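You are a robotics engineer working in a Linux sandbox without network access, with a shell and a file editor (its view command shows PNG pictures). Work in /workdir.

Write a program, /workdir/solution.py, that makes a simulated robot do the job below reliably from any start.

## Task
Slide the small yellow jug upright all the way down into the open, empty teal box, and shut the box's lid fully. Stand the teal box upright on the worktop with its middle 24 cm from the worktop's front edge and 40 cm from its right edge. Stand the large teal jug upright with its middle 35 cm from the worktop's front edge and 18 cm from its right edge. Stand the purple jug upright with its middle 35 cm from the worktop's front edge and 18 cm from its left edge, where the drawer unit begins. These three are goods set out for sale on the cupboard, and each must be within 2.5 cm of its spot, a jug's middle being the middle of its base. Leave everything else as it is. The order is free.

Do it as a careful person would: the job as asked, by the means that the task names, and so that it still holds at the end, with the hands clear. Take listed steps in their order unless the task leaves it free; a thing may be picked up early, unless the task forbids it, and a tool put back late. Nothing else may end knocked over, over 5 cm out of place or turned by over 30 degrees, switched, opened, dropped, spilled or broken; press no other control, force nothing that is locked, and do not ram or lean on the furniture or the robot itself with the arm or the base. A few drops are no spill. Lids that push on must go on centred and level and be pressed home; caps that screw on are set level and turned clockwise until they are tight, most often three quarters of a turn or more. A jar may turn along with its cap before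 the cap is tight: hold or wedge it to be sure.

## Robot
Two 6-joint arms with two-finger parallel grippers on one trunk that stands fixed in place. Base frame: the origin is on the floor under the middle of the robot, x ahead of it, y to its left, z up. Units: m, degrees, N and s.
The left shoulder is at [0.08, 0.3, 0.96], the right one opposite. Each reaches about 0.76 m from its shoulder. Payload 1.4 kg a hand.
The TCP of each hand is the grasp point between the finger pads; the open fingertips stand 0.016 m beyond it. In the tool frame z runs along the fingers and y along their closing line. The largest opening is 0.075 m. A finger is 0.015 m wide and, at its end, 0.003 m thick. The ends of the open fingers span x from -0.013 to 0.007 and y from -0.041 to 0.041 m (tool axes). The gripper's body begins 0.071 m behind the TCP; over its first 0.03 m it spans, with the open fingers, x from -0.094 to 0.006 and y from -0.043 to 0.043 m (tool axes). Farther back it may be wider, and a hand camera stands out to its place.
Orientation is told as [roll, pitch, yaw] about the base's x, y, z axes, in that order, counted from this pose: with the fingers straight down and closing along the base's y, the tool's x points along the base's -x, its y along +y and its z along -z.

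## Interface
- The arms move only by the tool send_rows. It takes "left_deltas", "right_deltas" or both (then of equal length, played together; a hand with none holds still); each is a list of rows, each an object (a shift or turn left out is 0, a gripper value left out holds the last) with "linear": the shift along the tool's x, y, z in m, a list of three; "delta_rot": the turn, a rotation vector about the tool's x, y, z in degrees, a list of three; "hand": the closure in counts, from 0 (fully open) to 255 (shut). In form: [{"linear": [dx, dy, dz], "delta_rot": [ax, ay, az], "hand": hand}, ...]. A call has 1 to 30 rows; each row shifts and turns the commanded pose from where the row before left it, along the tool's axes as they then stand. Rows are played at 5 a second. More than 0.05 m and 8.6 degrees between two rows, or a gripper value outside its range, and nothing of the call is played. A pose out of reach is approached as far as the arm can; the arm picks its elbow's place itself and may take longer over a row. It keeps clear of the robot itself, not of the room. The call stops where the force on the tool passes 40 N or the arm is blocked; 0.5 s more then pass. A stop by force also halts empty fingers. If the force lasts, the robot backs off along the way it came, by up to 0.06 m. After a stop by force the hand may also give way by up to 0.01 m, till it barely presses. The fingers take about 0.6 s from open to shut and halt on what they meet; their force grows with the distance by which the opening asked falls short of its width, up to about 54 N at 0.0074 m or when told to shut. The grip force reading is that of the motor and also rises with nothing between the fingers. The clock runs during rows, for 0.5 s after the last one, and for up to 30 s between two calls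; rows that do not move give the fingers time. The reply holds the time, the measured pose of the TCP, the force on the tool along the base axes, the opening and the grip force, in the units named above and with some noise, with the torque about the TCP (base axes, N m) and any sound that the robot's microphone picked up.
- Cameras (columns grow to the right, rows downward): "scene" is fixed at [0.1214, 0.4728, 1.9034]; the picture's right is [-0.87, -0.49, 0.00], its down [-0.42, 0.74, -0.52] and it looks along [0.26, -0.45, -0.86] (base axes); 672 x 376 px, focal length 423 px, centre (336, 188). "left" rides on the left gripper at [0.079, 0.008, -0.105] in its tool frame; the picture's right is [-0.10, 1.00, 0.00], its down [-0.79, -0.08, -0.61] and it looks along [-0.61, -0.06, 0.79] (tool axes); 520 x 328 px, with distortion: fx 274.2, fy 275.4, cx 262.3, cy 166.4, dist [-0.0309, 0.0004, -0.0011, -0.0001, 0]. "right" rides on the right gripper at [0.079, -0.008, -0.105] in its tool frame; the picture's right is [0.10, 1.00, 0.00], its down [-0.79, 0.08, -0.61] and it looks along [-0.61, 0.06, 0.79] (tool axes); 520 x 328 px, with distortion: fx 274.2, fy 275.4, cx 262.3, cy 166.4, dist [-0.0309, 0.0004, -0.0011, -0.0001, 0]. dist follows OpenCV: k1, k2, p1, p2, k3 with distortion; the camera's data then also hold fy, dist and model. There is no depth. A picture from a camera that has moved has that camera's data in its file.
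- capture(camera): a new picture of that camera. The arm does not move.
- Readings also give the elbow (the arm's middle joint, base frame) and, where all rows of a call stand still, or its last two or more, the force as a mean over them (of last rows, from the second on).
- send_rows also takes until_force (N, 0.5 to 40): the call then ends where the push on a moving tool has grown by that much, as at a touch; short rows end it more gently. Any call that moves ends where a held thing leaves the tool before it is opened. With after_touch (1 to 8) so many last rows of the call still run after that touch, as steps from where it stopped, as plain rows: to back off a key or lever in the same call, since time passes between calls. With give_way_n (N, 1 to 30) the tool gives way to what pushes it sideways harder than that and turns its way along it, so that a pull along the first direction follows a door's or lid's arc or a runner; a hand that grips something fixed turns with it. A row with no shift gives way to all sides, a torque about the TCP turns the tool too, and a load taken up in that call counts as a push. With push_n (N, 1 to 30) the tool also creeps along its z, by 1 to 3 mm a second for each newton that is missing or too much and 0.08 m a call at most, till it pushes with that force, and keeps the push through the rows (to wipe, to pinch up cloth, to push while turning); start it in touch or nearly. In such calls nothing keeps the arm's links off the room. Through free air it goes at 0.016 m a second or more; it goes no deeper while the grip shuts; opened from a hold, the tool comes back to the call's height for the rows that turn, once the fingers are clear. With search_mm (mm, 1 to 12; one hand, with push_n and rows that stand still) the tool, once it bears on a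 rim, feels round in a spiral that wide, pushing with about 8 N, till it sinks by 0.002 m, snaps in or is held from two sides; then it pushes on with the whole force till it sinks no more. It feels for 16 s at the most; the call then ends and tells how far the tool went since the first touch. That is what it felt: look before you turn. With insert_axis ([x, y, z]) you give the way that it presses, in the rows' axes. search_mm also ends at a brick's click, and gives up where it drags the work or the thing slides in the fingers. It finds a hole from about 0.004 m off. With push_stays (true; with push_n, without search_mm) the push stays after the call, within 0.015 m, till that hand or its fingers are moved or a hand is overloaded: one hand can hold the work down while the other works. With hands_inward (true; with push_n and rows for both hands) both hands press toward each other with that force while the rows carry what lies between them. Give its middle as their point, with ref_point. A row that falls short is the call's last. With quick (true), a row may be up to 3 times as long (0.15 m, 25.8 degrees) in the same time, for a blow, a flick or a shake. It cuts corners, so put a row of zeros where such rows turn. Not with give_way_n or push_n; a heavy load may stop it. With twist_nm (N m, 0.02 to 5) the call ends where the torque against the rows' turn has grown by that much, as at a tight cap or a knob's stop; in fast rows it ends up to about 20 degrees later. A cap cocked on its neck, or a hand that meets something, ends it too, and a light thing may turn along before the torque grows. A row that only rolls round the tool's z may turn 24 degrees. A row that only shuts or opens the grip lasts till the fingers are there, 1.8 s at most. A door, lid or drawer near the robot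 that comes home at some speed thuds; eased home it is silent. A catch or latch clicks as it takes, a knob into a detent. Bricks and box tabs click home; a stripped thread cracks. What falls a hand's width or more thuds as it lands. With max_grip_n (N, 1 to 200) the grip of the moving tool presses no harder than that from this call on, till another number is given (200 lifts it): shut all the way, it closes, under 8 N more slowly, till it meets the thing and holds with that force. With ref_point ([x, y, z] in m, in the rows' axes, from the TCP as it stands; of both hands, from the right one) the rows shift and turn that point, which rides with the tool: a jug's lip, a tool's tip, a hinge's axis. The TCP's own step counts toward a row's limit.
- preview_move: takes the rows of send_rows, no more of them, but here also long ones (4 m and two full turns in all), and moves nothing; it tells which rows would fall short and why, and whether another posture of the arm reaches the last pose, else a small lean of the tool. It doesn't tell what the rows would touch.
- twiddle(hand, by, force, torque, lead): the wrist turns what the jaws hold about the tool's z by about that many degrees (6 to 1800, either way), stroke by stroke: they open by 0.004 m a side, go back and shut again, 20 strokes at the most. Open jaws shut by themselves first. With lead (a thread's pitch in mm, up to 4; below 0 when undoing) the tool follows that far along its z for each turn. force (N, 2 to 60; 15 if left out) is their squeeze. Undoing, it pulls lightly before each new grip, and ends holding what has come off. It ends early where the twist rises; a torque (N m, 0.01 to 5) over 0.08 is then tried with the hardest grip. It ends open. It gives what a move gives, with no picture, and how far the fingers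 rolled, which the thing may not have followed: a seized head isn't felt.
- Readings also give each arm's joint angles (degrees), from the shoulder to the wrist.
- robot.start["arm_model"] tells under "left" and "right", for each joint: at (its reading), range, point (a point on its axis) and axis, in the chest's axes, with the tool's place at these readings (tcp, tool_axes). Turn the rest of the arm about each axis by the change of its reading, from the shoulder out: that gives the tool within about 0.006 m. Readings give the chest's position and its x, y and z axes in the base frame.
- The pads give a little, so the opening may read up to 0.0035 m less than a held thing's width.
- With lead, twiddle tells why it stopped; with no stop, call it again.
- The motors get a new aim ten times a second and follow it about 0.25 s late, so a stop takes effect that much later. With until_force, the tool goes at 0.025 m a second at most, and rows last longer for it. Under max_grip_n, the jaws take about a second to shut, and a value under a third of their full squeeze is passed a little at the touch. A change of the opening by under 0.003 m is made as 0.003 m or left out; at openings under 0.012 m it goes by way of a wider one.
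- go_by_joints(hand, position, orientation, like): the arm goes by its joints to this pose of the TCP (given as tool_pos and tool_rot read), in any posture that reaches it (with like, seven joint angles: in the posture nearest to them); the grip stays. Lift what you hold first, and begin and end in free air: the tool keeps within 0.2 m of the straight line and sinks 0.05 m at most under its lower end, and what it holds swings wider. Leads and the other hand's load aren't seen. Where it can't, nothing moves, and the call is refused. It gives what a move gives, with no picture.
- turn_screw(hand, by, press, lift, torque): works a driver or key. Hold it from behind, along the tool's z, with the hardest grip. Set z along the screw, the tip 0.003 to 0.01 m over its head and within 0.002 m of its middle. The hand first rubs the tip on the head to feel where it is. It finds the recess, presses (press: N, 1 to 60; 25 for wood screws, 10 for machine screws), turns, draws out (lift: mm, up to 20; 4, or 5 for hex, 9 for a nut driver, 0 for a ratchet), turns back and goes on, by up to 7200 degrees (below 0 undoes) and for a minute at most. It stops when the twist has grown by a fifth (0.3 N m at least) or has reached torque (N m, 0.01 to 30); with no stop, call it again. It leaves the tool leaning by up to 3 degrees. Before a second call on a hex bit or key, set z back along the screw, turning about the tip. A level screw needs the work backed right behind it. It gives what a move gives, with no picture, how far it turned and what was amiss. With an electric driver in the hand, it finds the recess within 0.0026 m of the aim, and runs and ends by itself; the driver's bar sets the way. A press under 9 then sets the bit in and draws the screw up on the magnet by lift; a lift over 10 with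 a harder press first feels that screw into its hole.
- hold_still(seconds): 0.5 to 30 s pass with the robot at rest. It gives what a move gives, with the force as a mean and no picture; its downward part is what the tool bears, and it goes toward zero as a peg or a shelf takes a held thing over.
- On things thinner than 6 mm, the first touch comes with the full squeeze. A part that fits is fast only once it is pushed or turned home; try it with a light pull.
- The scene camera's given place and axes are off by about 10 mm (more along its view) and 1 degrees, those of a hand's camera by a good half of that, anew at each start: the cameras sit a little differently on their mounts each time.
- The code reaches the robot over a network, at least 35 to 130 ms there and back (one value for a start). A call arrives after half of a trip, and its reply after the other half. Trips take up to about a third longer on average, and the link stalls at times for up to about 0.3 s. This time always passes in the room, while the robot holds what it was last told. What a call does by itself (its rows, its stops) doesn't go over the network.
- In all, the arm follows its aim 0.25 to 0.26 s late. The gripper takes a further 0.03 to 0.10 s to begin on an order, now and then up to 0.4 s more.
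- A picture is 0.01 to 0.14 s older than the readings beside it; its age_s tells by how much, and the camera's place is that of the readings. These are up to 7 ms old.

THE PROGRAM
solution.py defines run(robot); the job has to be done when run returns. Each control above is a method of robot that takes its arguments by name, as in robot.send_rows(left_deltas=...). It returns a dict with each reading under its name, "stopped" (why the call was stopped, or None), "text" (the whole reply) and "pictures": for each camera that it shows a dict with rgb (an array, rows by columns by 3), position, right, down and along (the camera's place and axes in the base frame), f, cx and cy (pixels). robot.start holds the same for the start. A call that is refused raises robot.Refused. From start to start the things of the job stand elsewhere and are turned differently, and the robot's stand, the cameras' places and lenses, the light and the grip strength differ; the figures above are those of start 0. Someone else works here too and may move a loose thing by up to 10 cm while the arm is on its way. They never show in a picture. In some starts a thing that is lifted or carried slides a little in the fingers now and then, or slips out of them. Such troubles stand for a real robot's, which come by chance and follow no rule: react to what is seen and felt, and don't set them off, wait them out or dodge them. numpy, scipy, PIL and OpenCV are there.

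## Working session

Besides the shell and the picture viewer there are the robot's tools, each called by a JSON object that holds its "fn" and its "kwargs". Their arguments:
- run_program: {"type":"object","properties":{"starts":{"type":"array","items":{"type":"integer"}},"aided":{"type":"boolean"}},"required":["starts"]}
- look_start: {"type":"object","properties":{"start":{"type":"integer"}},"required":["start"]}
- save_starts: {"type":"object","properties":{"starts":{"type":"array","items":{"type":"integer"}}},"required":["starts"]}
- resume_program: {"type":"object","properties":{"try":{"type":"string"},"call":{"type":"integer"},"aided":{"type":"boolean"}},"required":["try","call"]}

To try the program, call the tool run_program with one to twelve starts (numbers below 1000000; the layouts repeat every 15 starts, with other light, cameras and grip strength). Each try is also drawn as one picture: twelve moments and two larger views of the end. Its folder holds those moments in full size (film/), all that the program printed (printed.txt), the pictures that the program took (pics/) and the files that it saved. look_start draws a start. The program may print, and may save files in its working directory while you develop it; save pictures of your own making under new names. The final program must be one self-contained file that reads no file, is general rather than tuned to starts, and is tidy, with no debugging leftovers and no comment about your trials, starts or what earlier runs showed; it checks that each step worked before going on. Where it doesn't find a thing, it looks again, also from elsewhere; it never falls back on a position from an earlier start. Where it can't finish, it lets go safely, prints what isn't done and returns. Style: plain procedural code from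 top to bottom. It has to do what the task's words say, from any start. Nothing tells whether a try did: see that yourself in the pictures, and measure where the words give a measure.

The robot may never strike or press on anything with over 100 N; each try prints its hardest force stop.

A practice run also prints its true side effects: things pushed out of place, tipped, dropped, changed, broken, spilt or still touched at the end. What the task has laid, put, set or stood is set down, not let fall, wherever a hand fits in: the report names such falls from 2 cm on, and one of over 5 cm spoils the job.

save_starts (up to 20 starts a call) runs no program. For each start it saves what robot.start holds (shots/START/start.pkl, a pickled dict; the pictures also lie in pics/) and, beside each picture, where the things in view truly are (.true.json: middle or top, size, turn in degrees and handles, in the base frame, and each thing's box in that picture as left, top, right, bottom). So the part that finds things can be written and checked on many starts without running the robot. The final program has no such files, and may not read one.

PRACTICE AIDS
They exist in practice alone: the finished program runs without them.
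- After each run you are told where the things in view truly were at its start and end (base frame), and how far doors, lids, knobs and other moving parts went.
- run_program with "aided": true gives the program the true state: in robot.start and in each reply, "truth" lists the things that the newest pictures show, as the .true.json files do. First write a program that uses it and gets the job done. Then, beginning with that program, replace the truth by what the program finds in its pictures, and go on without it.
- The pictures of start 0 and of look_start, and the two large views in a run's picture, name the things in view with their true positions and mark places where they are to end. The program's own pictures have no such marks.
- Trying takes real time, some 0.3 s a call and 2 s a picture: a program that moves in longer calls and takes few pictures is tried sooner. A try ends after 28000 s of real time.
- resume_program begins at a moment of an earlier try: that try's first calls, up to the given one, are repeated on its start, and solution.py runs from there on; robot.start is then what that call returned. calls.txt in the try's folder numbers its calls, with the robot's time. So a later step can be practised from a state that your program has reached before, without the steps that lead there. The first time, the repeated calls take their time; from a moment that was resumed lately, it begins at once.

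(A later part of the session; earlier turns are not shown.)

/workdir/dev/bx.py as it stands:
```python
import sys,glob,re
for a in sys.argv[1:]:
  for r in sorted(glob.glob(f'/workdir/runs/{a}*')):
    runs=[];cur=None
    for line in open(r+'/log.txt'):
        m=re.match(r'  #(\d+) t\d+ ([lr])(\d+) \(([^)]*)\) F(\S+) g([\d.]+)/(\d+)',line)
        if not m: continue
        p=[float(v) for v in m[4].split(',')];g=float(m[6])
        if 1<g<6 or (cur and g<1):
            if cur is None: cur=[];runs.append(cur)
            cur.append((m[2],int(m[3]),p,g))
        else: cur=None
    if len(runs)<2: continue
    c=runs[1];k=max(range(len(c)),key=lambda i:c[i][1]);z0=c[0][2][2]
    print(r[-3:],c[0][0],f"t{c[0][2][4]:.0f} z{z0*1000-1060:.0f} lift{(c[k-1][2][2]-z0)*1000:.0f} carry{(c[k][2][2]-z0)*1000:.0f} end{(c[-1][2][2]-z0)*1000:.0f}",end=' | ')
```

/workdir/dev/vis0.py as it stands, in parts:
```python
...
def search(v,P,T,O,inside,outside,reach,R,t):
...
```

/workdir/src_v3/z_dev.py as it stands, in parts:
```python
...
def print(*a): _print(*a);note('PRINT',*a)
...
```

```bash
cd /workdir; sed -n 158,168p runs/025_start262/calls.txt | cut -c1-1200; for s in 253 254 209; do echo == $s; grep -n "g30\.[0-9]/" runs/025_start$s/log.txt | cut -c1-150 | tail -22; done
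```

```text
158 205.9 s send_rows
159 209.3 s send_rows
160 210.9 s send_rows
161 212.3 s send_rows
162 213.2 s send_rows
163 215.8 s send_rows
164 217.7 s send_rows
165 221.5 s send_rows
166 222.8 s send_rows
167 224.2 s send_rows
168 224.2 s capture
== 253
72:  #66 t83 l3 (0.407,0.110,1.057,-11.7,41.3) F0,1,0 g30.4/0  S-0.4,0.2,0.3,-0.6,-0.4,-0.2
73:  #67 t87 l13 (0.560,0.126,1.092,0.3,58.9) F-4,2,-1 g30.4/0  S-0.2,1.1,-1.1,0.9,-0.2,-0.5
75:  #69 t89 l7 (0.573,0.123,1.050,0.8,58.1) F0,-1,3 g30.4/0  S0.3,0.8,-0.1,0.1,0.5,0.0
76:  #70 t90 l1 (0.574,0.126,1.044,0.6,57.6) F0,-1,1 g30.4/0  S0.4,0.6,-0.2,-0.1,0.6,0.2
77:  #71 t91 l1 (0.574,0.127,1.044,0.6,57.6) F-3,1,-2 g30.4/0  S0.4,0.3,-0.2,-0.2,0.7,0.3
78:  #72 t92 l1 (0.575,0.126,1.045,0.3,57.8) F5,-2,1 g30.4/0  S0.3,0.1,-0.2,-0.2,0.4,0.2
88:  #82 t106 l3 (0.490,-0.075,1.055,-4.6,59.5) F0,-0,0 g30.4/0  S-0.0,-0.0,0.1,-0.1,0.1,0.1
89:  #83 t108 l6 (0.477,-0.074,1.100,-5.0,59.8) F-2,4,-2 g30.4/0  S-0.1,0.9,-1.2,1.1,-0.3,-0.3
90:  #84 t112 l16 (0.241,0.298,1.120,-11.3,31.9) F0,-2,-4 g30.4/0  S1.3,-0.1,-0.4,0.4,1.0,1.4
145:  #145 t203 r3 (0.325,-0.085,1.057,-14.9,41.7) F1,-1,-0 g30.1/0  S0.1,-0.2,0.1,0.1,0.3,-0.1
146:  #146 t207 r12 (0.475,-0.081,1.085,-3.5,64.5) F-3,-2,-2 g30.1/0  S-0.2,0.3,-0.8,-0.4,-0.3,-0.4
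147:  #147 t208 r1 (0.479,-0.079,1.089,-3.1,65.2) F-3,-3,-2 g30.1/0  S-0.0,0.6,-1.1,-0.0,-0.1,-0.3
149:  #149 t210 r7 (0.493,-0.075,1.057,-3.4,65.8) F-1,0,2 g30.1/0  S-0.5,0.5,0.6,-0.8,-0.6,-0.9
150:  #150 t211 r1 (0.492,-0.079,1.043,-3.0,65.0) F2,2,2 g30.1/0  S-0.4,0.5,-0.4,0.2,-0.4,-0.6
151:  #151 t212 r1 (0.492,-0.080,1.043,-3.1,64.7) F-1,0,-0 g30.1/0  S-0.4,0.4,-0.9,0.5,-0.3,-0.4
152:  #152 t212 r1 (0.493,-0.079,1.048,-3.1,64.9) F-2,-1,-1 g30.1/0  S-0.3,0.3,-0.5,0.2,-0.2,-0.2
162:  #162 t224 r3 (0.637,0.003,1.052,6.5,65.2) F-5,-4,-2 g30.4/0  S-0.1,-0.6,1.7,-0.8,-0.1,-0.1
163:  #163 t226 r6 (0.621,-0.005,1.051,6.8,60.1) F6,3,3 g30.4/0  S0.3,3.9,-7.2,4.2,0.4,0.1
164:  #164 t230 r17 (0.242,-0.299,1.121,11.7,28.8) F2,2,4 g30.4/0  S-0.9,-0.3,-0.2,0.4,-0.7,-0.9
190:  #192 t260 r3 (0.636,-0.000,1.050,8.6,64.6) F3,2,2 g30.4/0  S-0.0,0.1,-0.3,0.3,-0.0,0.0
191:  #193 t262 r6 (0.623,-0.004,1.091,8.7,64.6) F1,-0,-1 g30.4/0  S0.2,1.0,-1.9,1.2,0.3,0.0
192:  #194 t266 r17 (0.241,-0.299,1.121,11.9,32.4) F-1,-2,-5 g30.4/0  S-0.8,0.3,-1.0,0.7,-0.5,-0.7
== 254
84:  #78 t105 l3 (0.490,-0.071,1.045,-4.8,58.5) F-0,1,-0 g30.4/0  S-0.1,0.0,0.0,-0.0,-0.0,-0.0
85:  #79 t107 l6 (0.477,-0.068,1.091,-5.1,58.9) F-4,8,-3 g30.4/0  S-0.1,1.2,-1.4,1.0,-0.3,-0.3
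86:  #80 t111 l16 (0.241,0.301,1.118,-11.6,31.9) F1,-2,-3 g30.4/0  S0.2,0.3,-1.1,0.5,0.5,-0.1
140:  #140 t205 r3 (0.326,-0.081,1.054,-15.8,41.3) F-1,-3,-2 g30.4/0  S0.1,0.4,-0.7,0.6,0.2,0.3
141:  #141 t209 r12 (0.482,-0.071,1.091,-4.4,64.9) F-1,1,1 g30.4/0  S-0.1,0.1,0.3,-0.4,0.0,-0.3
143:  #143 t211 r7 (0.495,-0.074,1.052,-4.5,65.4) F-1,0,0 g30.4/0  S-0.2,0.4,0.7,-0.7,-0.3,-0.4
144:  #144 t212 r1 (0.496,-0.073,1.047,-4.2,65.1) F-1,0,2 g30.4/0  S-0.2,0.3,0.8,-0.7,-0.4,-0.3
154:  #154 t226 r3 (0.639,0.002,1.050,5.7,65.0) F-0,-0,-0 g30.4/0  S-0.1,0.0,-0.0,0.1,-0.1,-0.1
155:  #155 t228 r7 (0.626,-0.006,1.041,5.7,59.3) F-6,-4,-0 g30.4/0  S0.4,1.3,-0.3,2.6,-0.0,0.6
156:  #156 t232 r17 (0.235,-0.297,1.111,11.7,29.4) F-1,2,-5 g30.4/0  S-0.8,0.1,-0.7,0.7,-0.7,-0.7
184:  #181 t254 r3 (0.340,-0.257,1.055,37.3,41.6) F-1,0,-0 g30.4/0  S-0.3,0.4,-0.6,0.7,-0.5,-0.7
185:  #182 t257 r11 (0.430,-0.139,1.090,49.2,64.7) F-4,-1,-2 g30.4/0  S-0.2,0.6,-0.2,-0.2,-0.8,-0.2
187:  #184 t260 r7 (0.441,-0.125,1.049,49.7,65.5) F0,-1,2 g30.4/0  S-0.1,0.4,0.1,0.2,-0.4,0.0
188:  #185 t260 r1 (0.440,-0.125,1.048,49.4,65.1) F3,1,2 g30.4/0  S-0.2,0.2,0.3,0.3,-0.4,0.0
198:  #195 t275 r3 (0.635,-0.007,1.062,9.2,66.5) F1,0,0 g30.4/0  S0.1,0.1,-0.1,0.1,-0.0,0.0
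199:  #196 t277 r6 (0.622,-0.010,1.108,9.4,66.9) F-7,-5,-4 g30.4/0  S0.3,-0.1,0.9,-0.2,0.4,-0.0
200:  #197 t281 r17 (0.240,-0.297,1.115,12.0,32.3) F-1,-0,-3 g30.4/0  S-1.1,0.1,-0.2,0.2,-0.5,-1.1
== 209
85:  #79 t99 l3 (0.491,-0.072,1.045,-4.7,58.3) F-2,3,-2 g30.3/0  S-0.1,-0.0,0.0,0.0,-0.0,-0.0
86:  #80 t101 l6 (0.479,-0.069,1.092,-4.8,58.4) F0,0,0 g30.3/0  S-0.4,0.5,-0.2,0.2,-0.6,-0.1
87:  #81 t105 l16 (0.243,0.301,1.116,-11.8,32.1) F1,-2,-3 g30.3/0  S0.1,-0.1,-0.7,0.7,0.4,0.0
160:  #160 t216 r3 (0.628,-0.005,1.068,6.0,68.4) F0,0,-0 g30.3/0  S-0.1,0.2,-0.3,0.3,-0.1,-0.0
161:  #161 t218 r6 (0.617,-0.010,1.110,6.2,68.5) F-2,-1,-1 g30.3/0  S0.4,0.3,-0.1,0.3,0.5,0.2
162:  #162 t222 r17 (0.244,-0.301,1.117,11.8,32.3) F0,1,-2 g30.3/0  S0.1,-0.5,-0.4,0.8,-0.2,0.1
189:  #191 t251 r3 (0.642,-0.002,1.046,7.5,63.3) F4,3,2 g30.3/0  S0.0,0.5,-1.2,0.7,0.1,0.0
190:  #192 t252 r7 (0.626,-0.010,1.035,7.7,57.6) F0,1,6 g30.3/0  S0.3,3.8,-0.7,5.8,0.0,0.8
191:  #193 t256 r17 (0.238,-0.302,1.105,11.2,25.8) F1,2,-2 g30.3/0  S0.9,-0.4,-0.5,0.6,0.1,0.7
234:  #233 t300 r3 (0.634,-0.010,1.050,10.9,64.6) F-1,-0,-0 g30.3/0  S-0.0,0.0,0.0,-0.0,0.1,-0.0
235:  #234 t302 r6 (0.623,-0.015,1.087,11.0,64.3) F-3,-2,-3 g30.3/0  S0.4,0.2,-1.1,0.7,0.6,0.1
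236:  #235 t306 r17 (0.241,-0.303,1.122,11.9,33.0) F-0,2,-2 g30.3/0  S1.1,-0.2,-0.3,0.3,0.4,0.9
```

```bash
cd /workdir; cat src/a_geom.py
```

```text
"""Pack the yellow jug into its box and set the box and the two larger jugs out on their spots."""
import cv2
import numpy as np

# ---------------------------------------------------------------- the job and its sizes (m)
TOP = 0.87                                  # height of the worktop
DEPTH, WIDTH = 0.57, 0.80                   # its size
SPOTS = {"teal": (0.35, 0.18), "box": (0.24, 0.40), "purple": (0.35, WIDTH - 0.18)}  # from the front and right edges
NEAR_ENOUGH, ALLOWED = 0.014, 0.025
JUGS = {"yellow": (0.045, 0.150, 0.032),    # radius of the base, height, radius of the lid
        "purple": (0.051, 0.175, 0.036),
        "teal": (0.057, 0.205, 0.0395)}
BOX_L, BOX_W, BOX_H = 0.0735, 0.0525, 0.19  # half length, half width, height of the walls
HINGE = np.array([0.0, -0.052, 0.193])      # in the box's frame, along its x
LID, FLAP = 0.102, 0.019
LID_OPEN, AJAR = 134.0, 2.0                 # angles of the lid
THINGS = ("teal", "purple", "yellow", "box")
SIDE, OTHER = {"left": 1, "right": -1}, {"left": "right", "right": "left"}
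UP = np.array([0.0, 0.0, 1.0])
DOWN_POSE = np.diag([-1.0, 1.0, -1.0])

# The arm: shoulder offset, upper arm, forearm, wrist link, and the TCP seen from the wrist's centre.
SHOULDER, UPPER, FORE, WRIST = 0.02, 0.264, 0.2523, 0.074
WRIST_TO_TCP = np.array([0.044, 0.0, 0.1668])
JOINTS_LOW, JOINTS_HIGH = np.array([-100, -60, 8, -74, -88, -118]), np.array([100, 110, 150, 101.8, 88, 118])

# What is estimated from the pictures, with the doubt about each figure at the start:
# the scene camera's error (turn, shift); each arm's errors (joints, camera turn and shift, shoulder shift and
# lean, finger shift); the joints' play in the newest picture; each thing's pose (x, y, z, two leans, heading).
PLAY = np.radians([0.25, 0.2, 0.2, 0.3, 0.3, 0.4])
ARM_DOUBT = np.r_[np.radians([0.7, 0.8, 1.0, 2.5, 2.5, 2.5, 0.6, 0.6, 0.6]), [0.005] * 3, [0.005] * 3,
                  np.radians([0.4, 0.5]), [0.002] * 3]
ANYWHERE = np.array([0.1, 0.1, 0.0002, 0.001, 0.001, 0.5])
DOUBTS = {"scene": np.r_[np.radians([0.6, 0.6, 0.6]), 0.01, 0.01, 0.012], "left": ARM_DOUBT, "right": ARM_DOUBT,
          "play": PLAY, "top": ANYWHERE * [1, 1, 1, 1, 1, 0.004], **{name: ANYWHERE for name in THINGS}}
ENDS = np.cumsum([len(doubt) for doubt in DOUBTS.values()])
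SLOT = {name: slice(end - len(DOUBTS[name]), end) for name, end in zip(DOUBTS, ENDS)}

LABELS = {"teal": "teal jug", "purple": "purple jug", "yellow": "yellow jug", "box": "box"}

world = {}      # the robot, its newest readings and everything found so far


class Trouble(Exception):
    """A step did not work."""


class Lost(Trouble):
    """A thing is not where it was expected, and has to be sought."""


# ---------------------------------------------------------------- geometry
def turn(vector):
    """Rotation matrix of a rotation vector in radians."""
    return cv2.Rodrigues(np.asarray(vector, float))[0]


def turn_vector(matrix):
    return cv2.Rodrigues(np.ascontiguousarray(matrix))[0].ravel()


def about(axis, degrees):
    """Rotation matrices about the x, y or z axis (0, 1, 2), for one angle or an array of them."""
    angle = np.radians(degrees)
    i, j = (axis + 1) % 3, (axis + 2) % 3
    matrix = np.zeros(np.shape(angle) + (3, 3))
    matrix[..., axis, axis] = 1
    matrix[..., i, i] = matrix[..., j, j] = np.cos(angle)
    matrix[..., j, i], matrix[..., i, j] = np.sin(angle), -np.sin(angle)
    return matrix


def tool_axes(heading, tilt):
    """Fingers that close level and lean by tilt from straight down toward heading."""
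    return about(2, heading) @ about(1, -np.asarray(tilt)) @ DOWN_POSE


def direction(heading):
    return about(2, heading)[..., 0]


def heading_of(vector):
    return np.degrees(np.arctan2(vector[..., 1], vector[..., 0]))


def wrap(degrees):
    return (degrees + 180) % 360 - 180


def ramp(value, zero, one):
    return np.clip((value - zero) / (one - zero), 0, 1)


def on_top(xy, height=0.0):
    return np.array([xy[0], xy[1], TOP + height])


# ---------------------------------------------------------------- the arms
def joints_for(hand, point, axes):
    """Joint angles (degrees) that put the TCP at these poses; out of reach, the elbow's angle falls below 0."""
    wrist = point - axes @ WRIST_TO_TCP - world["shoulder"][hand]
    swing = heading_of(wrist)
    local = about(2, -swing) @ axes
    pitch = np.arctan2(local[..., 0, 2], -local[..., 2, 2])
    out = np.hypot(wrist[..., 0], wrist[..., 1]) - SHOULDER - WRIST * np.sin(pitch)
    up = wrist[..., 2] + WRIST * np.cos(pitch)
    cosine = (out ** 2 + up ** 2 - UPPER ** 2 - FORE ** 2) / (2 * UPPER * FORE)
    bend = np.arccos(np.clip(cosine, -1, 1)) - 3 * np.clip(cosine - 1, 0, 0.3)
    lean = np.arctan2(out, up) - np.arctan2(FORE * np.sin(bend), UPPER + FORE * np.cos(bend))
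    return np.degrees(np.stack([np.radians(swing), lean, bend, np.pi - pitch - lean - bend,
                                -np.arcsin(np.clip(local[..., 1, 2], -1, 1)),
                                np.arctan2(local[..., 1, 0], local[..., 1, 1])], -1))


def arm_at(hand, q):
    """TCP, tool axes and the corners of the arm (shoulder, elbow, wrist, hand) for these joint angles."""
    corners = [world["shoulder"][hand] + SHOULDER * direction(q[..., 0])]
    for count, length in ((2, UPPER), (3, FORE), (4, WRIST)):
        link = about(2, q[..., 0]) @ about(1, q[..., 1:count].sum(-1))
        corners.append(corners[-1] + length * link[..., 2])
    axes = link @ about(0, q[..., 4]) @ about(2, q[..., 5])
    return corners[-1] + axes @ WRIST_TO_TCP, axes, np.stack(corners, -2)


def read_pose(hand):
    roll, pitch, yaw = world["reading"][hand + "_tool_rot"]
    return np.array(world["reading"][hand + "_tool_pos"]), about(2, yaw) @ about(1, pitch) @ about(0, roll) @ DOWN_POSE


def true_pose(hand, q, error):
    """Where a hand with these errors truly is when its joints read q."""
    point, axes, _ = arm_at(hand, q + np.degrees(error[:6]))
    lean, shoulder = turn([*error[15:17], 0]), world["shoulder"][hand]
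    return shoulder + error[12:15] + lean @ (point - shoulder + axes @ error[17:]), lean @ axes


def joints_to_read(hand, point, axes):
    """The joint readings at which a hand truly has these poses, and the least room left to a joint's end."""
    error, shoulder = world["x"][SLOT[hand]], world["shoulder"][hand]
    lean = turn([*error[15:17], 0])
    q = joints_for(hand, shoulder + (point - axes @ error[17:] - shoulder - error[12:15]) @ lean, lean.T @ axes)
    q = q - np.degrees(error[:6])
    return q, np.minimum(q - JOINTS_LOW, JOINTS_HIGH - q).min(-1)


def hand_pose(hand):
    return true_pose(hand, joints_for(hand, *read_pose(hand)), world["x"][SLOT[hand]])


def finger_gap(hand):
    return world["reading"][hand + "_finger_gap"]


def hand_hulls(gap):
    """Point sets, in the tool's frame, whose convex hulls make up the fingers and the gripper's body."""
    finger = np.vstack([lattice([-0.008, 0.007], [0, 0.004], [0.017]), lattice([-0.04, 0.009], [0, 0.028], [-0.064])])
    finger = finger + [0, gap / 2, 0]
    return [finger, finger * [1, -1, 1], lattice([-0.08, 0.009], [-0.055, 0.055], [-0.066, -0.095])]


# ---------------------------------------------------------------- shapes of the things
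def place_of(name):
    """Middle of a thing's base, and its heading: that of a jug's handle or the box's long side."""
    state = world["x"][SLOT[name]]
    return state[:3].copy(), wrap(np.degrees(state[5]))


def others(*names):
    return [name for name in THINGS if name in world["known"] and name not in names]


def axes_of(name, x=None):
    state = (world["x"] if x is None else x)[SLOT[name]]
    return turn([*state[3:5], 0]) @ about(2, np.degrees(state[5]))


def jug_radius(name, z):
    radius, height, _ = JUGS[name]
    return radius * np.interp(z / height, [0, 0.32, 0.7, 0.74, 0.79, 0.834], [0.962, 0.962, 0.797, 0.76, 0.68, 0.63])


def handle_line(name, count=16):
    """Points along the middle of a jug's handle, in the jug's frame."""
    radius, height, _ = JUGS[name]
    steps = np.linspace(0, 1, count)
    knots = [0, 0.15, 0.27, 0.57, 1]
    out = np.interp(steps, knots, [0.75 * radius, radius + 0.006, radius + 0.018, radius + 0.026, radius + 0.018])
    return np.stack([out, 0 * out, height * np.interp(steps, knots, [0.872, 0.872, 0.815, 0.62, 0.355])], 1)


def lid_axes(angle):
    """Axes of the box's lid in the box's frame: along the hinge, away from it, and out of its outer face."""
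    return about(0, angle)


def lattice(*ranges):
    return np.stack(np.meshgrid(*ranges, indexing="ij"), -1).reshape(-1, len(ranges)).astype(float)


def hulls(name):
    """Point sets, in the thing's frame, whose convex hulls make up its shape."""
    if name == "box":
        lid = lattice([-BOX_L, BOX_L], [0, LID], [0, -0.4 * FLAP]) @ lid_axes(world["lid"]).T + HINGE
        return [lattice([-BOX_L, BOX_L], [-BOX_W, BOX_W], [0, BOX_H]), lid]
    radius, height, lid = JUGS[name]
    ring = direction(np.arange(0, 360, 30))
    return [np.vstack([ring * radius, ring * radius + 0.3 * height * UP, ring * lid + (height + 0.003) * UP])]


def distance_to(name, points):
    """Distance of points from a thing's surface."""
    middle, heading = place_of(name)
    local = (points - middle) @ about(2, heading)

    def to_block(p, centre, half):
        gap = np.abs(p - centre) - half
        return np.linalg.norm(np.maximum(gap, 0), axis=-1) + np.minimum(gap.max(-1), 0)

    if name == "box":
        on_lid = (local - HINGE) @ lid_axes(world["lid"])
        return np.minimum.reduce([to_block(local, BOX_H / 2 * UP, [BOX_L, BOX_W, BOX_H / 2]),
                                  to_block(on_lid, [0, LID / 2, 0], [BOX_L, LID / 2, 0.001]),
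                                  to_block(on_lid, [0, LID, -FLAP / 2], [BOX_L, 0.001, FLAP / 2])])
    radius, height, lid = JUGS[name]
    side = np.hypot(local[..., 0], local[..., 1]) - np.maximum(jug_radius(name, local[..., 2]) + 0.002, lid)
    above = local[..., 2] - height - 0.003
    body = np.hypot(np.maximum(side, 0), np.maximum(above, 0)) + np.minimum(np.maximum(side, above), 0)
    handle = to_block(local, [radius + 0.006, 0, 0.63 * height], [0.02, 0, 0.25 * height]) - 0.006
    return np.minimum(body, handle)
```

```bash
cd /workdir; cat > dev/wd.py <<'E'
import re,sys,glob
for d in sorted(sum((glob.glob(f'runs/{p}_*') for p in sys.argv[1:]),[])):
    try: L=[l for l in open(d+'/log.txt') if l.startswith('  #')]
    except: continue
    out=[]
    P=lambda l:[float(v) for v in re.search(r'\(([^)]*)\)',l).group(1).split(',')]
    G=lambda l:float(re.search(r' g([\d.]+)/',l).group(1))
    for a,b,c in zip(L,L[1:],L[2:]):
        if G(a)<7 and G(a)>1 and 28<G(b)<33:
            p,q=P(b),P(c);S=[float(v) for v in c.split(' S')[-1].split(',')]
            out.append(f"{b.split()[2][0]} x{p[0]:.3f} t{p[4]:.0f} dz{1000*(q[2]-p[2]):.0f} dt{q[4]-p[4]:.1f} S{sum(S[1:4]):.1f}")
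    print(d[5:],' | '.join(out))
E
python dev/wd.py 019 020 024 025
```

```text
019_start200 l x0.426 t58 dz44 dt0.0 S0.3 | r x0.549 t58 dz38 dt-0.6 S-0.5
019_start201 l x0.487 t65 dz38 dt-0.3 S-0.1 | r x0.633 t65 dz31 dt-0.9 S-0.9
019_start202 l x0.437 t58 dz44 dt-0.1 S0.4 | l x0.590 t64 dz43 dt0.2 S0.5
019_start203 l x0.433 t58 dz46 dt0.1 S0.2 | l x0.589 t65 dz31 dt-0.9 S-1.0
019_start204 l x0.439 t58 dz44 dt0.0 S0.4 | r x0.597 t57 dz46 dt0.4 S0.8
019_start205 l x0.429 t59 dz45 dt-0.1 S0.3 | l x0.581 t57 dz47 dt0.2 S0.6
019_start206 l x0.440 t58 dz45 dt-0.1 S0.4 | r x0.592 t57 dz44 dt0.1 S0.3
019_start207 l x0.431 t66 dz36 dt-0.3 S-0.1 | r x0.591 t57 dz35 dt-0.6 S-0.6
019_start208 l x0.487 t58 dz46 dt0.2 S0.7 | r x0.626 t65 dz40 dt0.1 S0.2
019_start209 l x0.493 t58 dz46 dt0.1 S0.5 | r x0.632 t64 dz36 dt-0.2 S-0.2
019_start210 l x0.418 t58 dz45 dt-0.1 S0.8 | r x0.533 t58 dz37 dt-0.5 S-0.4
019_start211 l x0.437 t58 dz45 dt-0.1 S0.6 | l x0.594 t58 dz45 dt0.2 S0.7
020_start212 l x0.429 t59 dz45 dt0.2 S0.7 | l x0.585 t65 dz35 dt-0.3 S-0.2
020_start213 l x0.443 t58 dz45 dt0.0 S0.3 | r x0.593 t65 dz33 dt-0.5 S-0.4
020_start214 l x0.430 t58 dz46 dt-0.1 S0.6 | r x0.583 t58 dz35 dt-0.6 S-0.5
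020_start215 l x0.420 t58 dz44 dt-0.2 S0.5 | r x0.544 t57 dz30 dt-0.9 S-1.0
020_start216 l x0.484 t65 dz44 dt0.2 S0.6 | r x0.638 t64 dz30 dt-0.9 S-0.9
020_start217 l x0.427 t58 dz45 dt-0.1 S0.2 | r x0.578 t58 dz42 dt0.2 S0.4
020_start218 l x0.435 t58 dz44 dt-0.1 S0.7 | l x0.591 t57 dz46 dt0.3 S0.4
020_start219 l x0.446 t58 dz45 dt-0.1 S0.4 | r x0.594 t58 dz40 dt0.0 S0.2
020_start220 l x0.424 t59 dz45 dt0.0 S0.5 | l x0.571 t62 dz44 dt0.1 S0.6
020_start221 l x0.440 t58 dz44 dt-0.2 S0.1 | r x0.590 t59 dz45 dt0.3 S0.5
020_start222 l x0.439 t65 dz41 dt-0.3 S0.0 | r x0.591 t57 dz35 dt-0.8 S-0.8
020_start223 l x0.483 t65 dz42 dt0.1 S0.5 | r x0.631 t64 dz48 dt0.6 S0.7
024_start240 l x0.426 t58 dz45 dt0.2 S0.7 | l x0.540 t57 dz45 dt0.3 S0.4
024_start241 l x0.438 t58 dz44 dt0.0 S0.3 | l x0.592 t57 dz46 dt0.3 S0.5
024_start242 l x0.432 t58 dz44 dt0.0 S0.4 | r x0.574 t59 dz46 dt0.7 S0.6
024_start243 l x0.444 t58 dz43 dt0.0 S0.4 | r x0.592 t65 dz32 dt-0.6 S-0.7
024_start244 l x0.433 t58 dz46 dt0.0 S0.6 | r x0.586 t57 dz48 dt0.3 S0.5
024_start245 l x0.427 t58 dz45 dt0.1 S0.4 | r x0.541 t58 dz40 dt-0.3 S-0.1
024_start246 l x0.487 t65 dz34 dt-0.2 S-0.3 | r x0.640 t65 dz36 dt-0.8 S-0.7
024_start247 l x0.431 t65 dz42 dt0.0 S0.5 | r x0.583 t58 dz47 dt0.3 S0.4
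024_start248 l x0.433 t58 dz45 dt0.0 S0.7 | l x0.586 t64 dz31 dt-0.8 S-0.7
024_start249 l x0.444 t58 dz44 dt-0.1 S0.6 | r x0.603 t57 dz51 dt0.2 S0.3
024_start250 l x0.423 t58 dz44 dt-0.1 S0.3 | r x0.579 t64 dz47 dt0.8 S1.1
024_start251 l x0.439 t58 dz44 dt-0.1 S0.7 | r x0.590 t57 dz44 dt0.3 S0.5
025_start209 l x0.491 t58 dz47 dt0.1 S0.5 | r x0.628 t68 dz42 dt0.1 S0.5 | r x0.642 t63 dz-11 dt-5.7 S8.9 | r x0.634 t65 dz37 dt-0.3 S-0.2
025_start220 l x0.424 t59 dz44 dt-0.4 S0.1 | l x0.577 t57 dz46 dt0.1 S0.4
025_start242 l x0.433 t66 dz40 dt-0.3 S0.0 | r x0.579 t63 dz39 dt-0.3 S0.1 | r x0.579 t58 dz39 dt-0.2 S0.0
025_start252 r x0.429 t59 dz36 dt-0.7 S-0.6 | r x0.587 t57 dz35 dt-0.8 S-0.7
025_start253 l x0.490 t60 dz45 dt0.3 S0.8 | r x0.637 t65 dz-1 dt-5.1 S0.9 | r x0.636 t65 dz41 dt0.0 S0.3
025_start254 l x0.490 t58 dz46 dt0.4 S0.8 | r x0.639 t65 dz-9 dt-5.7 S3.6 | r x0.635 t66 dz46 dt0.4 S0.6
025_start257 l x0.436 t58 dz46 dt0.1 S0.8 | l x0.589 t64 dz44 dt0.3 S0.6
025_start258 l x0.446 t50 dz47 dt0.0 S0.4 | r x0.590 t58 dz47 dt0.3 S0.7
025_start261 l x0.487 t58 dz45 dt0.2 S0.5 | r x0.643 t65 dz31 dt-0.8 S-0.7
025_start262 l x0.434 t59 dz44 dt-0.1 S0.2 | r x0.590 t56 dz-16 dt-5.2 S12.8
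```

```bash
cd /workdir; cat dev/sim.py | head -120; cat build.sh
```

```text
# kinematic dry run of the task logic with perfect sight: sim.py LAYOUT[:seed]...
from off import *
import sys
_route=route
def simulate(s,seed=None):
    o=start(s);rng=np.random.default_rng(seed or 0)
    class R: Refused=KeyError
    world['robot']=R;world['reading']=dict(world['reading']);world['cover']*=1e-6
    for n in THINGS+('top',): set_place(n,*o[n],0.001)
    out=[];T=[0];G=run.__globals__
    def put(hand,p):
        A=tool_axes(*p[3:]);M=A@DOWN_POSE
        world['reading'][hand+'_tool_pos']=p[:3];world['reading'][hand+'_tool_rot']=np.degrees([np.arctan2(M[2,1],M[2,2]),-np.arcsin(M[2,0]),np.arctan2(M[1,0],M[0,0])])
        world['command'][hand]=read_pose(hand);follow_loads()
    def drive(hand,path,speed=0.15,ahead=None,**k):
        P=np.array([pose_now(hand),*path]);T[0]+=0.9+np.linalg.norm(np.diff(P,axis=0)*POSE_SCALE,axis=1).sum()/speed
        room=filled(hand,(P[:-1]+np.linspace(0,1,8)[:,None,None]*np.diff(P,axis=0)).reshape(-1,5),0.05)[2].min()
        if room<1.5: out.append(f'!room{room:.0f}@{sys._getframe(1).f_code.co_name}')
        put(hand,P[-1]);return True
    def route(hand,a,b,level=False,gap=None):
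        t=time.time();p=_route(hand,a,b,level,gap)
        if p is None: out.append(f'(noroute {time.time()-t:.0f}s)')
        else:
            P=np.array([a,*p]);g=leeway(hand,(P[:-1]+np.linspace(0,1,30)[:,None,None]*np.diff(P,axis=0)).reshape(-1,5),gap=gap)[0].min()
            if g<0.007 or len(p)>2: out.append(f'(route {len(p)} g{g*1000:.0f})')
        return p
    def set_fingers(hand,gap,force=200):
        if gap==0 and force<200: L=sys._getframe(1).f_locals;out.append(f"\n   lid {hand} h{L['heading']} t{L['tilt']} c{L['cost']:.1f}")
        if gap==0 and force==200:
            n=min(others(),key=lambda n:np.linalg.norm(grip_pose(n,*pose_now(hand)[3:])[:3]-pose_now(hand)[:3]));gap=np.mean(HELD_GAP[n])
            p=pose_now(hand);out.append(f'\n   {hand[0]}:{n} h{p[3]:.0f} t{p[4]:.0f}')
        world['reading'][hand+'_finger_gap']=gap;return gap
    shove=[THINGS[rng.integers(4)]] if seed else []
    def shove_now(n):
        m,h=place_of(n);f,r,_=place_of('top')[0]
        for _ in range(100):
            q=m+rng.uniform(0.04,0.1)*direction(rng.uniform(0,360));hh=h+rng.uniform(-15,15);P,S=thing_balls(n)
            if f+0.075<q[0]<f+0.3 and r+0.06<q[1]<r+0.74 and min((distance_to(k,q+P@about(2,hh).T)-S).min() for k in others(n))>0.015:
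                set_place(n,q,hh,0.001);out.append(f'\n   SHOVE {n} {(q-m)[:2].round(2)}');return
    def look(*c,at=None):
        if shove and sys._getframe(1).f_code.co_name=='look_before' and sys._getframe(1).f_locals['name']==shove[0]: shove_now(shove.pop())
        world['views']=[0];return set(world['known'])
    _let=_let_go
    def let_go(hand,name):
        _let(hand,name);m,h=place_of(name);out.append(f'->({m[0]:.3f},{m[1]:.3f},{h:.0f}) hand h{pose_now(hand)[3]:.0f}')
    def plan_packing():
        p=_plan_packing()
        return p
    def survey():
        for h in SIDE: put(h,home(h))
    G.update(in_reach=lambda h,p:True,drive=drive,route=route,set_fingers=set_fingers,look=look,survey=survey,relax=lambda h:None,find_lid=lambda v:True,shows_slit=lambda v:False,shows_jug_in_box=lambda v:True,let_go=let_go,begin=lambda r:None,plan_packing=plan_packing,print=lambda *a:out.append('\n   '+' '.join(map(str,a)).replace('np.float64','')))
    t=time.time();run(R);del G['print'];G['begin']=_begin
    print(f'== {s} {seed} cpu {time.time()-t:.0f}s robot {T[0]:.0f}s',' '.join(out).replace('\n  ',' |'),flush=True)
_let_go=let_go;_begin=begin;_plan_packing=plan_packing
for a in sys.argv[1:]: simulate(*map(int,a.split(':')))
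#!/bin/bash
# build.sh [final | EXPERIMENT.py]
cd /workdir
{ for f in src/[a-y]_*.py; do cat $f; echo; echo; done; } | sed -e :a -e '/^\n*$/{$d;N;ba' -e '}' > solution.py
if [ "$1" != final ]; then echo >> solution.py; [ -n "$1" ] && cat $1 >> solution.py; cat src/z_dev.py >> solution.py; fi
python3 -c "import ast;ast.parse(open('solution.py').read())"; wc -l solution.py
```

```bash
cd /workdir; python dev/bx.py 2>&1 | tail -12; for s in 242 258 252; do echo == $s; grep -n -B7 "PRINT Trouble" runs/025_start$s/log.txt | cut -c1-170; done
```

```text
== 242
66-  #60 t76 l10 (0.407,0.136,1.053,-12.1,40.7) F-4,3,-4 g75.0/0  S-0.2,-0.1,-0.2,-0.4,-0.4,-0.1
67-LOOK 17 l te52/88 pu30/86 bo43/90 to19/100 |
68-  #62 t78 l3 (0.409,0.135,1.055,-12.2,40.7) F-2,2,-1 g30.1/0  S-0.1,-0.1,-0.2,-0.4,-0.4,-0.1
69-  #63 t81 l11 (0.560,0.141,1.095,-0.1,59.0) F-5,2,-4 g30.1/0  S0.2,0.5,-0.5,0.4,-0.0,-0.1
70-  #64 t82 l1 (0.561,0.143,1.090,0.1,58.2) F-5,1,-3 g30.1/0  S0.2,0.5,-0.6,0.6,0.2,-0.1
71-LOOK 18 l  |
72-LOOK 19 s te73/78 ye79/84 to88/100 |
73:PRINT Trouble: the box is not to be seen from close by.
--
167-  #169 t230 r1 (0.578,-0.007,1.072,7.4,63.3) F6,6,5 g1.9/51  S-0.0,0.4,-0.5,0.5,-0.1,-0.0
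168-  #170 t232 r3 (0.579,-0.008,1.071,7.3,63.3) F0,-0,-0 g30.1/0  S-0.1,0.3,-0.4,0.4,-0.2,-0.0
169-  #171 t234 r6 (0.564,-0.009,1.110,7.7,63.0) F-9,-6,-8 g30.1/0  S-0.1,0.6,-1.4,0.9,0.2,0.1
170-  #172 t238 r16 (0.242,-0.301,1.122,11.7,32.6) F-1,1,-4 g30.1/0  S-0.1,-0.3,-0.2,0.3,-0.3,0.0
171-  #173 t239 r3 (0.241,-0.301,1.123,11.8,32.9) F0,-0,-1 g74.7/0  S0.1,-0.0,-0.3,0.4,-0.0,0.2
172-LOOK 43 r te77/82 bo56/92 to62/100 | bo(0.587,-0.059,0.870,7,t0)
173-LOOK 44 s te75/80 pu45/74 to96/98 |
174:PRINT Trouble: the box is 1.8 cm from its spot.
== 258
67-LOOK 16 s te85/90 pu48/74 ye48/58 to81/101 |
68-  #62 t79 l8 (0.359,0.186,1.058,-12.7,41.8) F3,1,3 g75.0/0  S-0.4,0.0,0.8,-0.7,-0.6,-0.5
69-LOOK 17 l te37/92 pu43/61 bo40/93 |
70-  #64 t82 l3 (0.359,0.186,1.056,-12.5,41.8) F2,-0,3 g29.6/0  S-0.3,0.0,0.3,-0.2,-0.4,-0.2
71-  #65 t86 l13 (0.512,0.199,1.088,-0.2,58.3) F-6,4,-5 g29.6/0  S-0.2,0.5,-0.8,0.6,-0.3,-0.4
72-LOOK 18 l  |
73-LOOK 19 s te86/91 pu24/69 ye47/57 to76/95 |
74:PRINT Trouble: the box is not to be seen from close by.
--
79-LOOK 22 r te82/87 pu34/81 ye80/93 bo81/80 to33/100 |
80-  #76 t95 l8 (0.359,0.186,1.061,-12.3,42.2) F-1,1,1 g74.6/0  S-0.1,0.2,0.4,-0.5,-0.2,0.1
81-LOOK 23 l te39/87 pu44/62 bo39/95 |
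82-  #78 t97 l3 (0.360,0.185,1.060,-12.4,42.4) F1,-0,2 g30.0/0  S-0.2,0.2,0.2,-0.1,-0.3,0.0
83-  #79 t101 l13 (0.512,0.200,1.086,-0.3,65.0) F-5,2,-2 g30.0/0  S-0.2,0.4,-0.4,0.4,-0.4,-0.4
84-LOOK 24 l  |
85-LOOK 25 s te84/89 pu23/88 ye47/57 to75/94 |
86:PRINT Trouble: the box is not to be seen from close by.
== 252
70-LOOK 16 s te79/84 pu78/83 ye66/72 bo91/90 to95/97 |
71-  #65 t81 l14 (0.444,-0.008,1.057,-11.6,42.0) F-6,7,-7 g74.9/0  S-0.2,0.5,-0.4,0.2,-0.4,-0.1
72-LOOK 17 l te78/94 pu27/100 bo53/84 to21/100 |
73-  #67 t83 l3 (0.444,-0.011,1.058,-11.7,41.8) F-3,3,-2 g30.5/0  S-0.3,0.6,-0.5,0.2,-0.5,-0.2
74-  #68 t88 l13 (0.597,0.004,1.090,0.3,65.5) F-9,7,-4 g30.5/0  S-0.0,0.5,-0.2,0.6,-0.3,-0.1
75-LOOK 18 l  |
76-LOOK 19 s te80/85 ye64/70 bo91/90 to89/95 | bo(0.613,-0.116,0.870,4,t0)
77:PRINT Trouble: the box has been moved.
```

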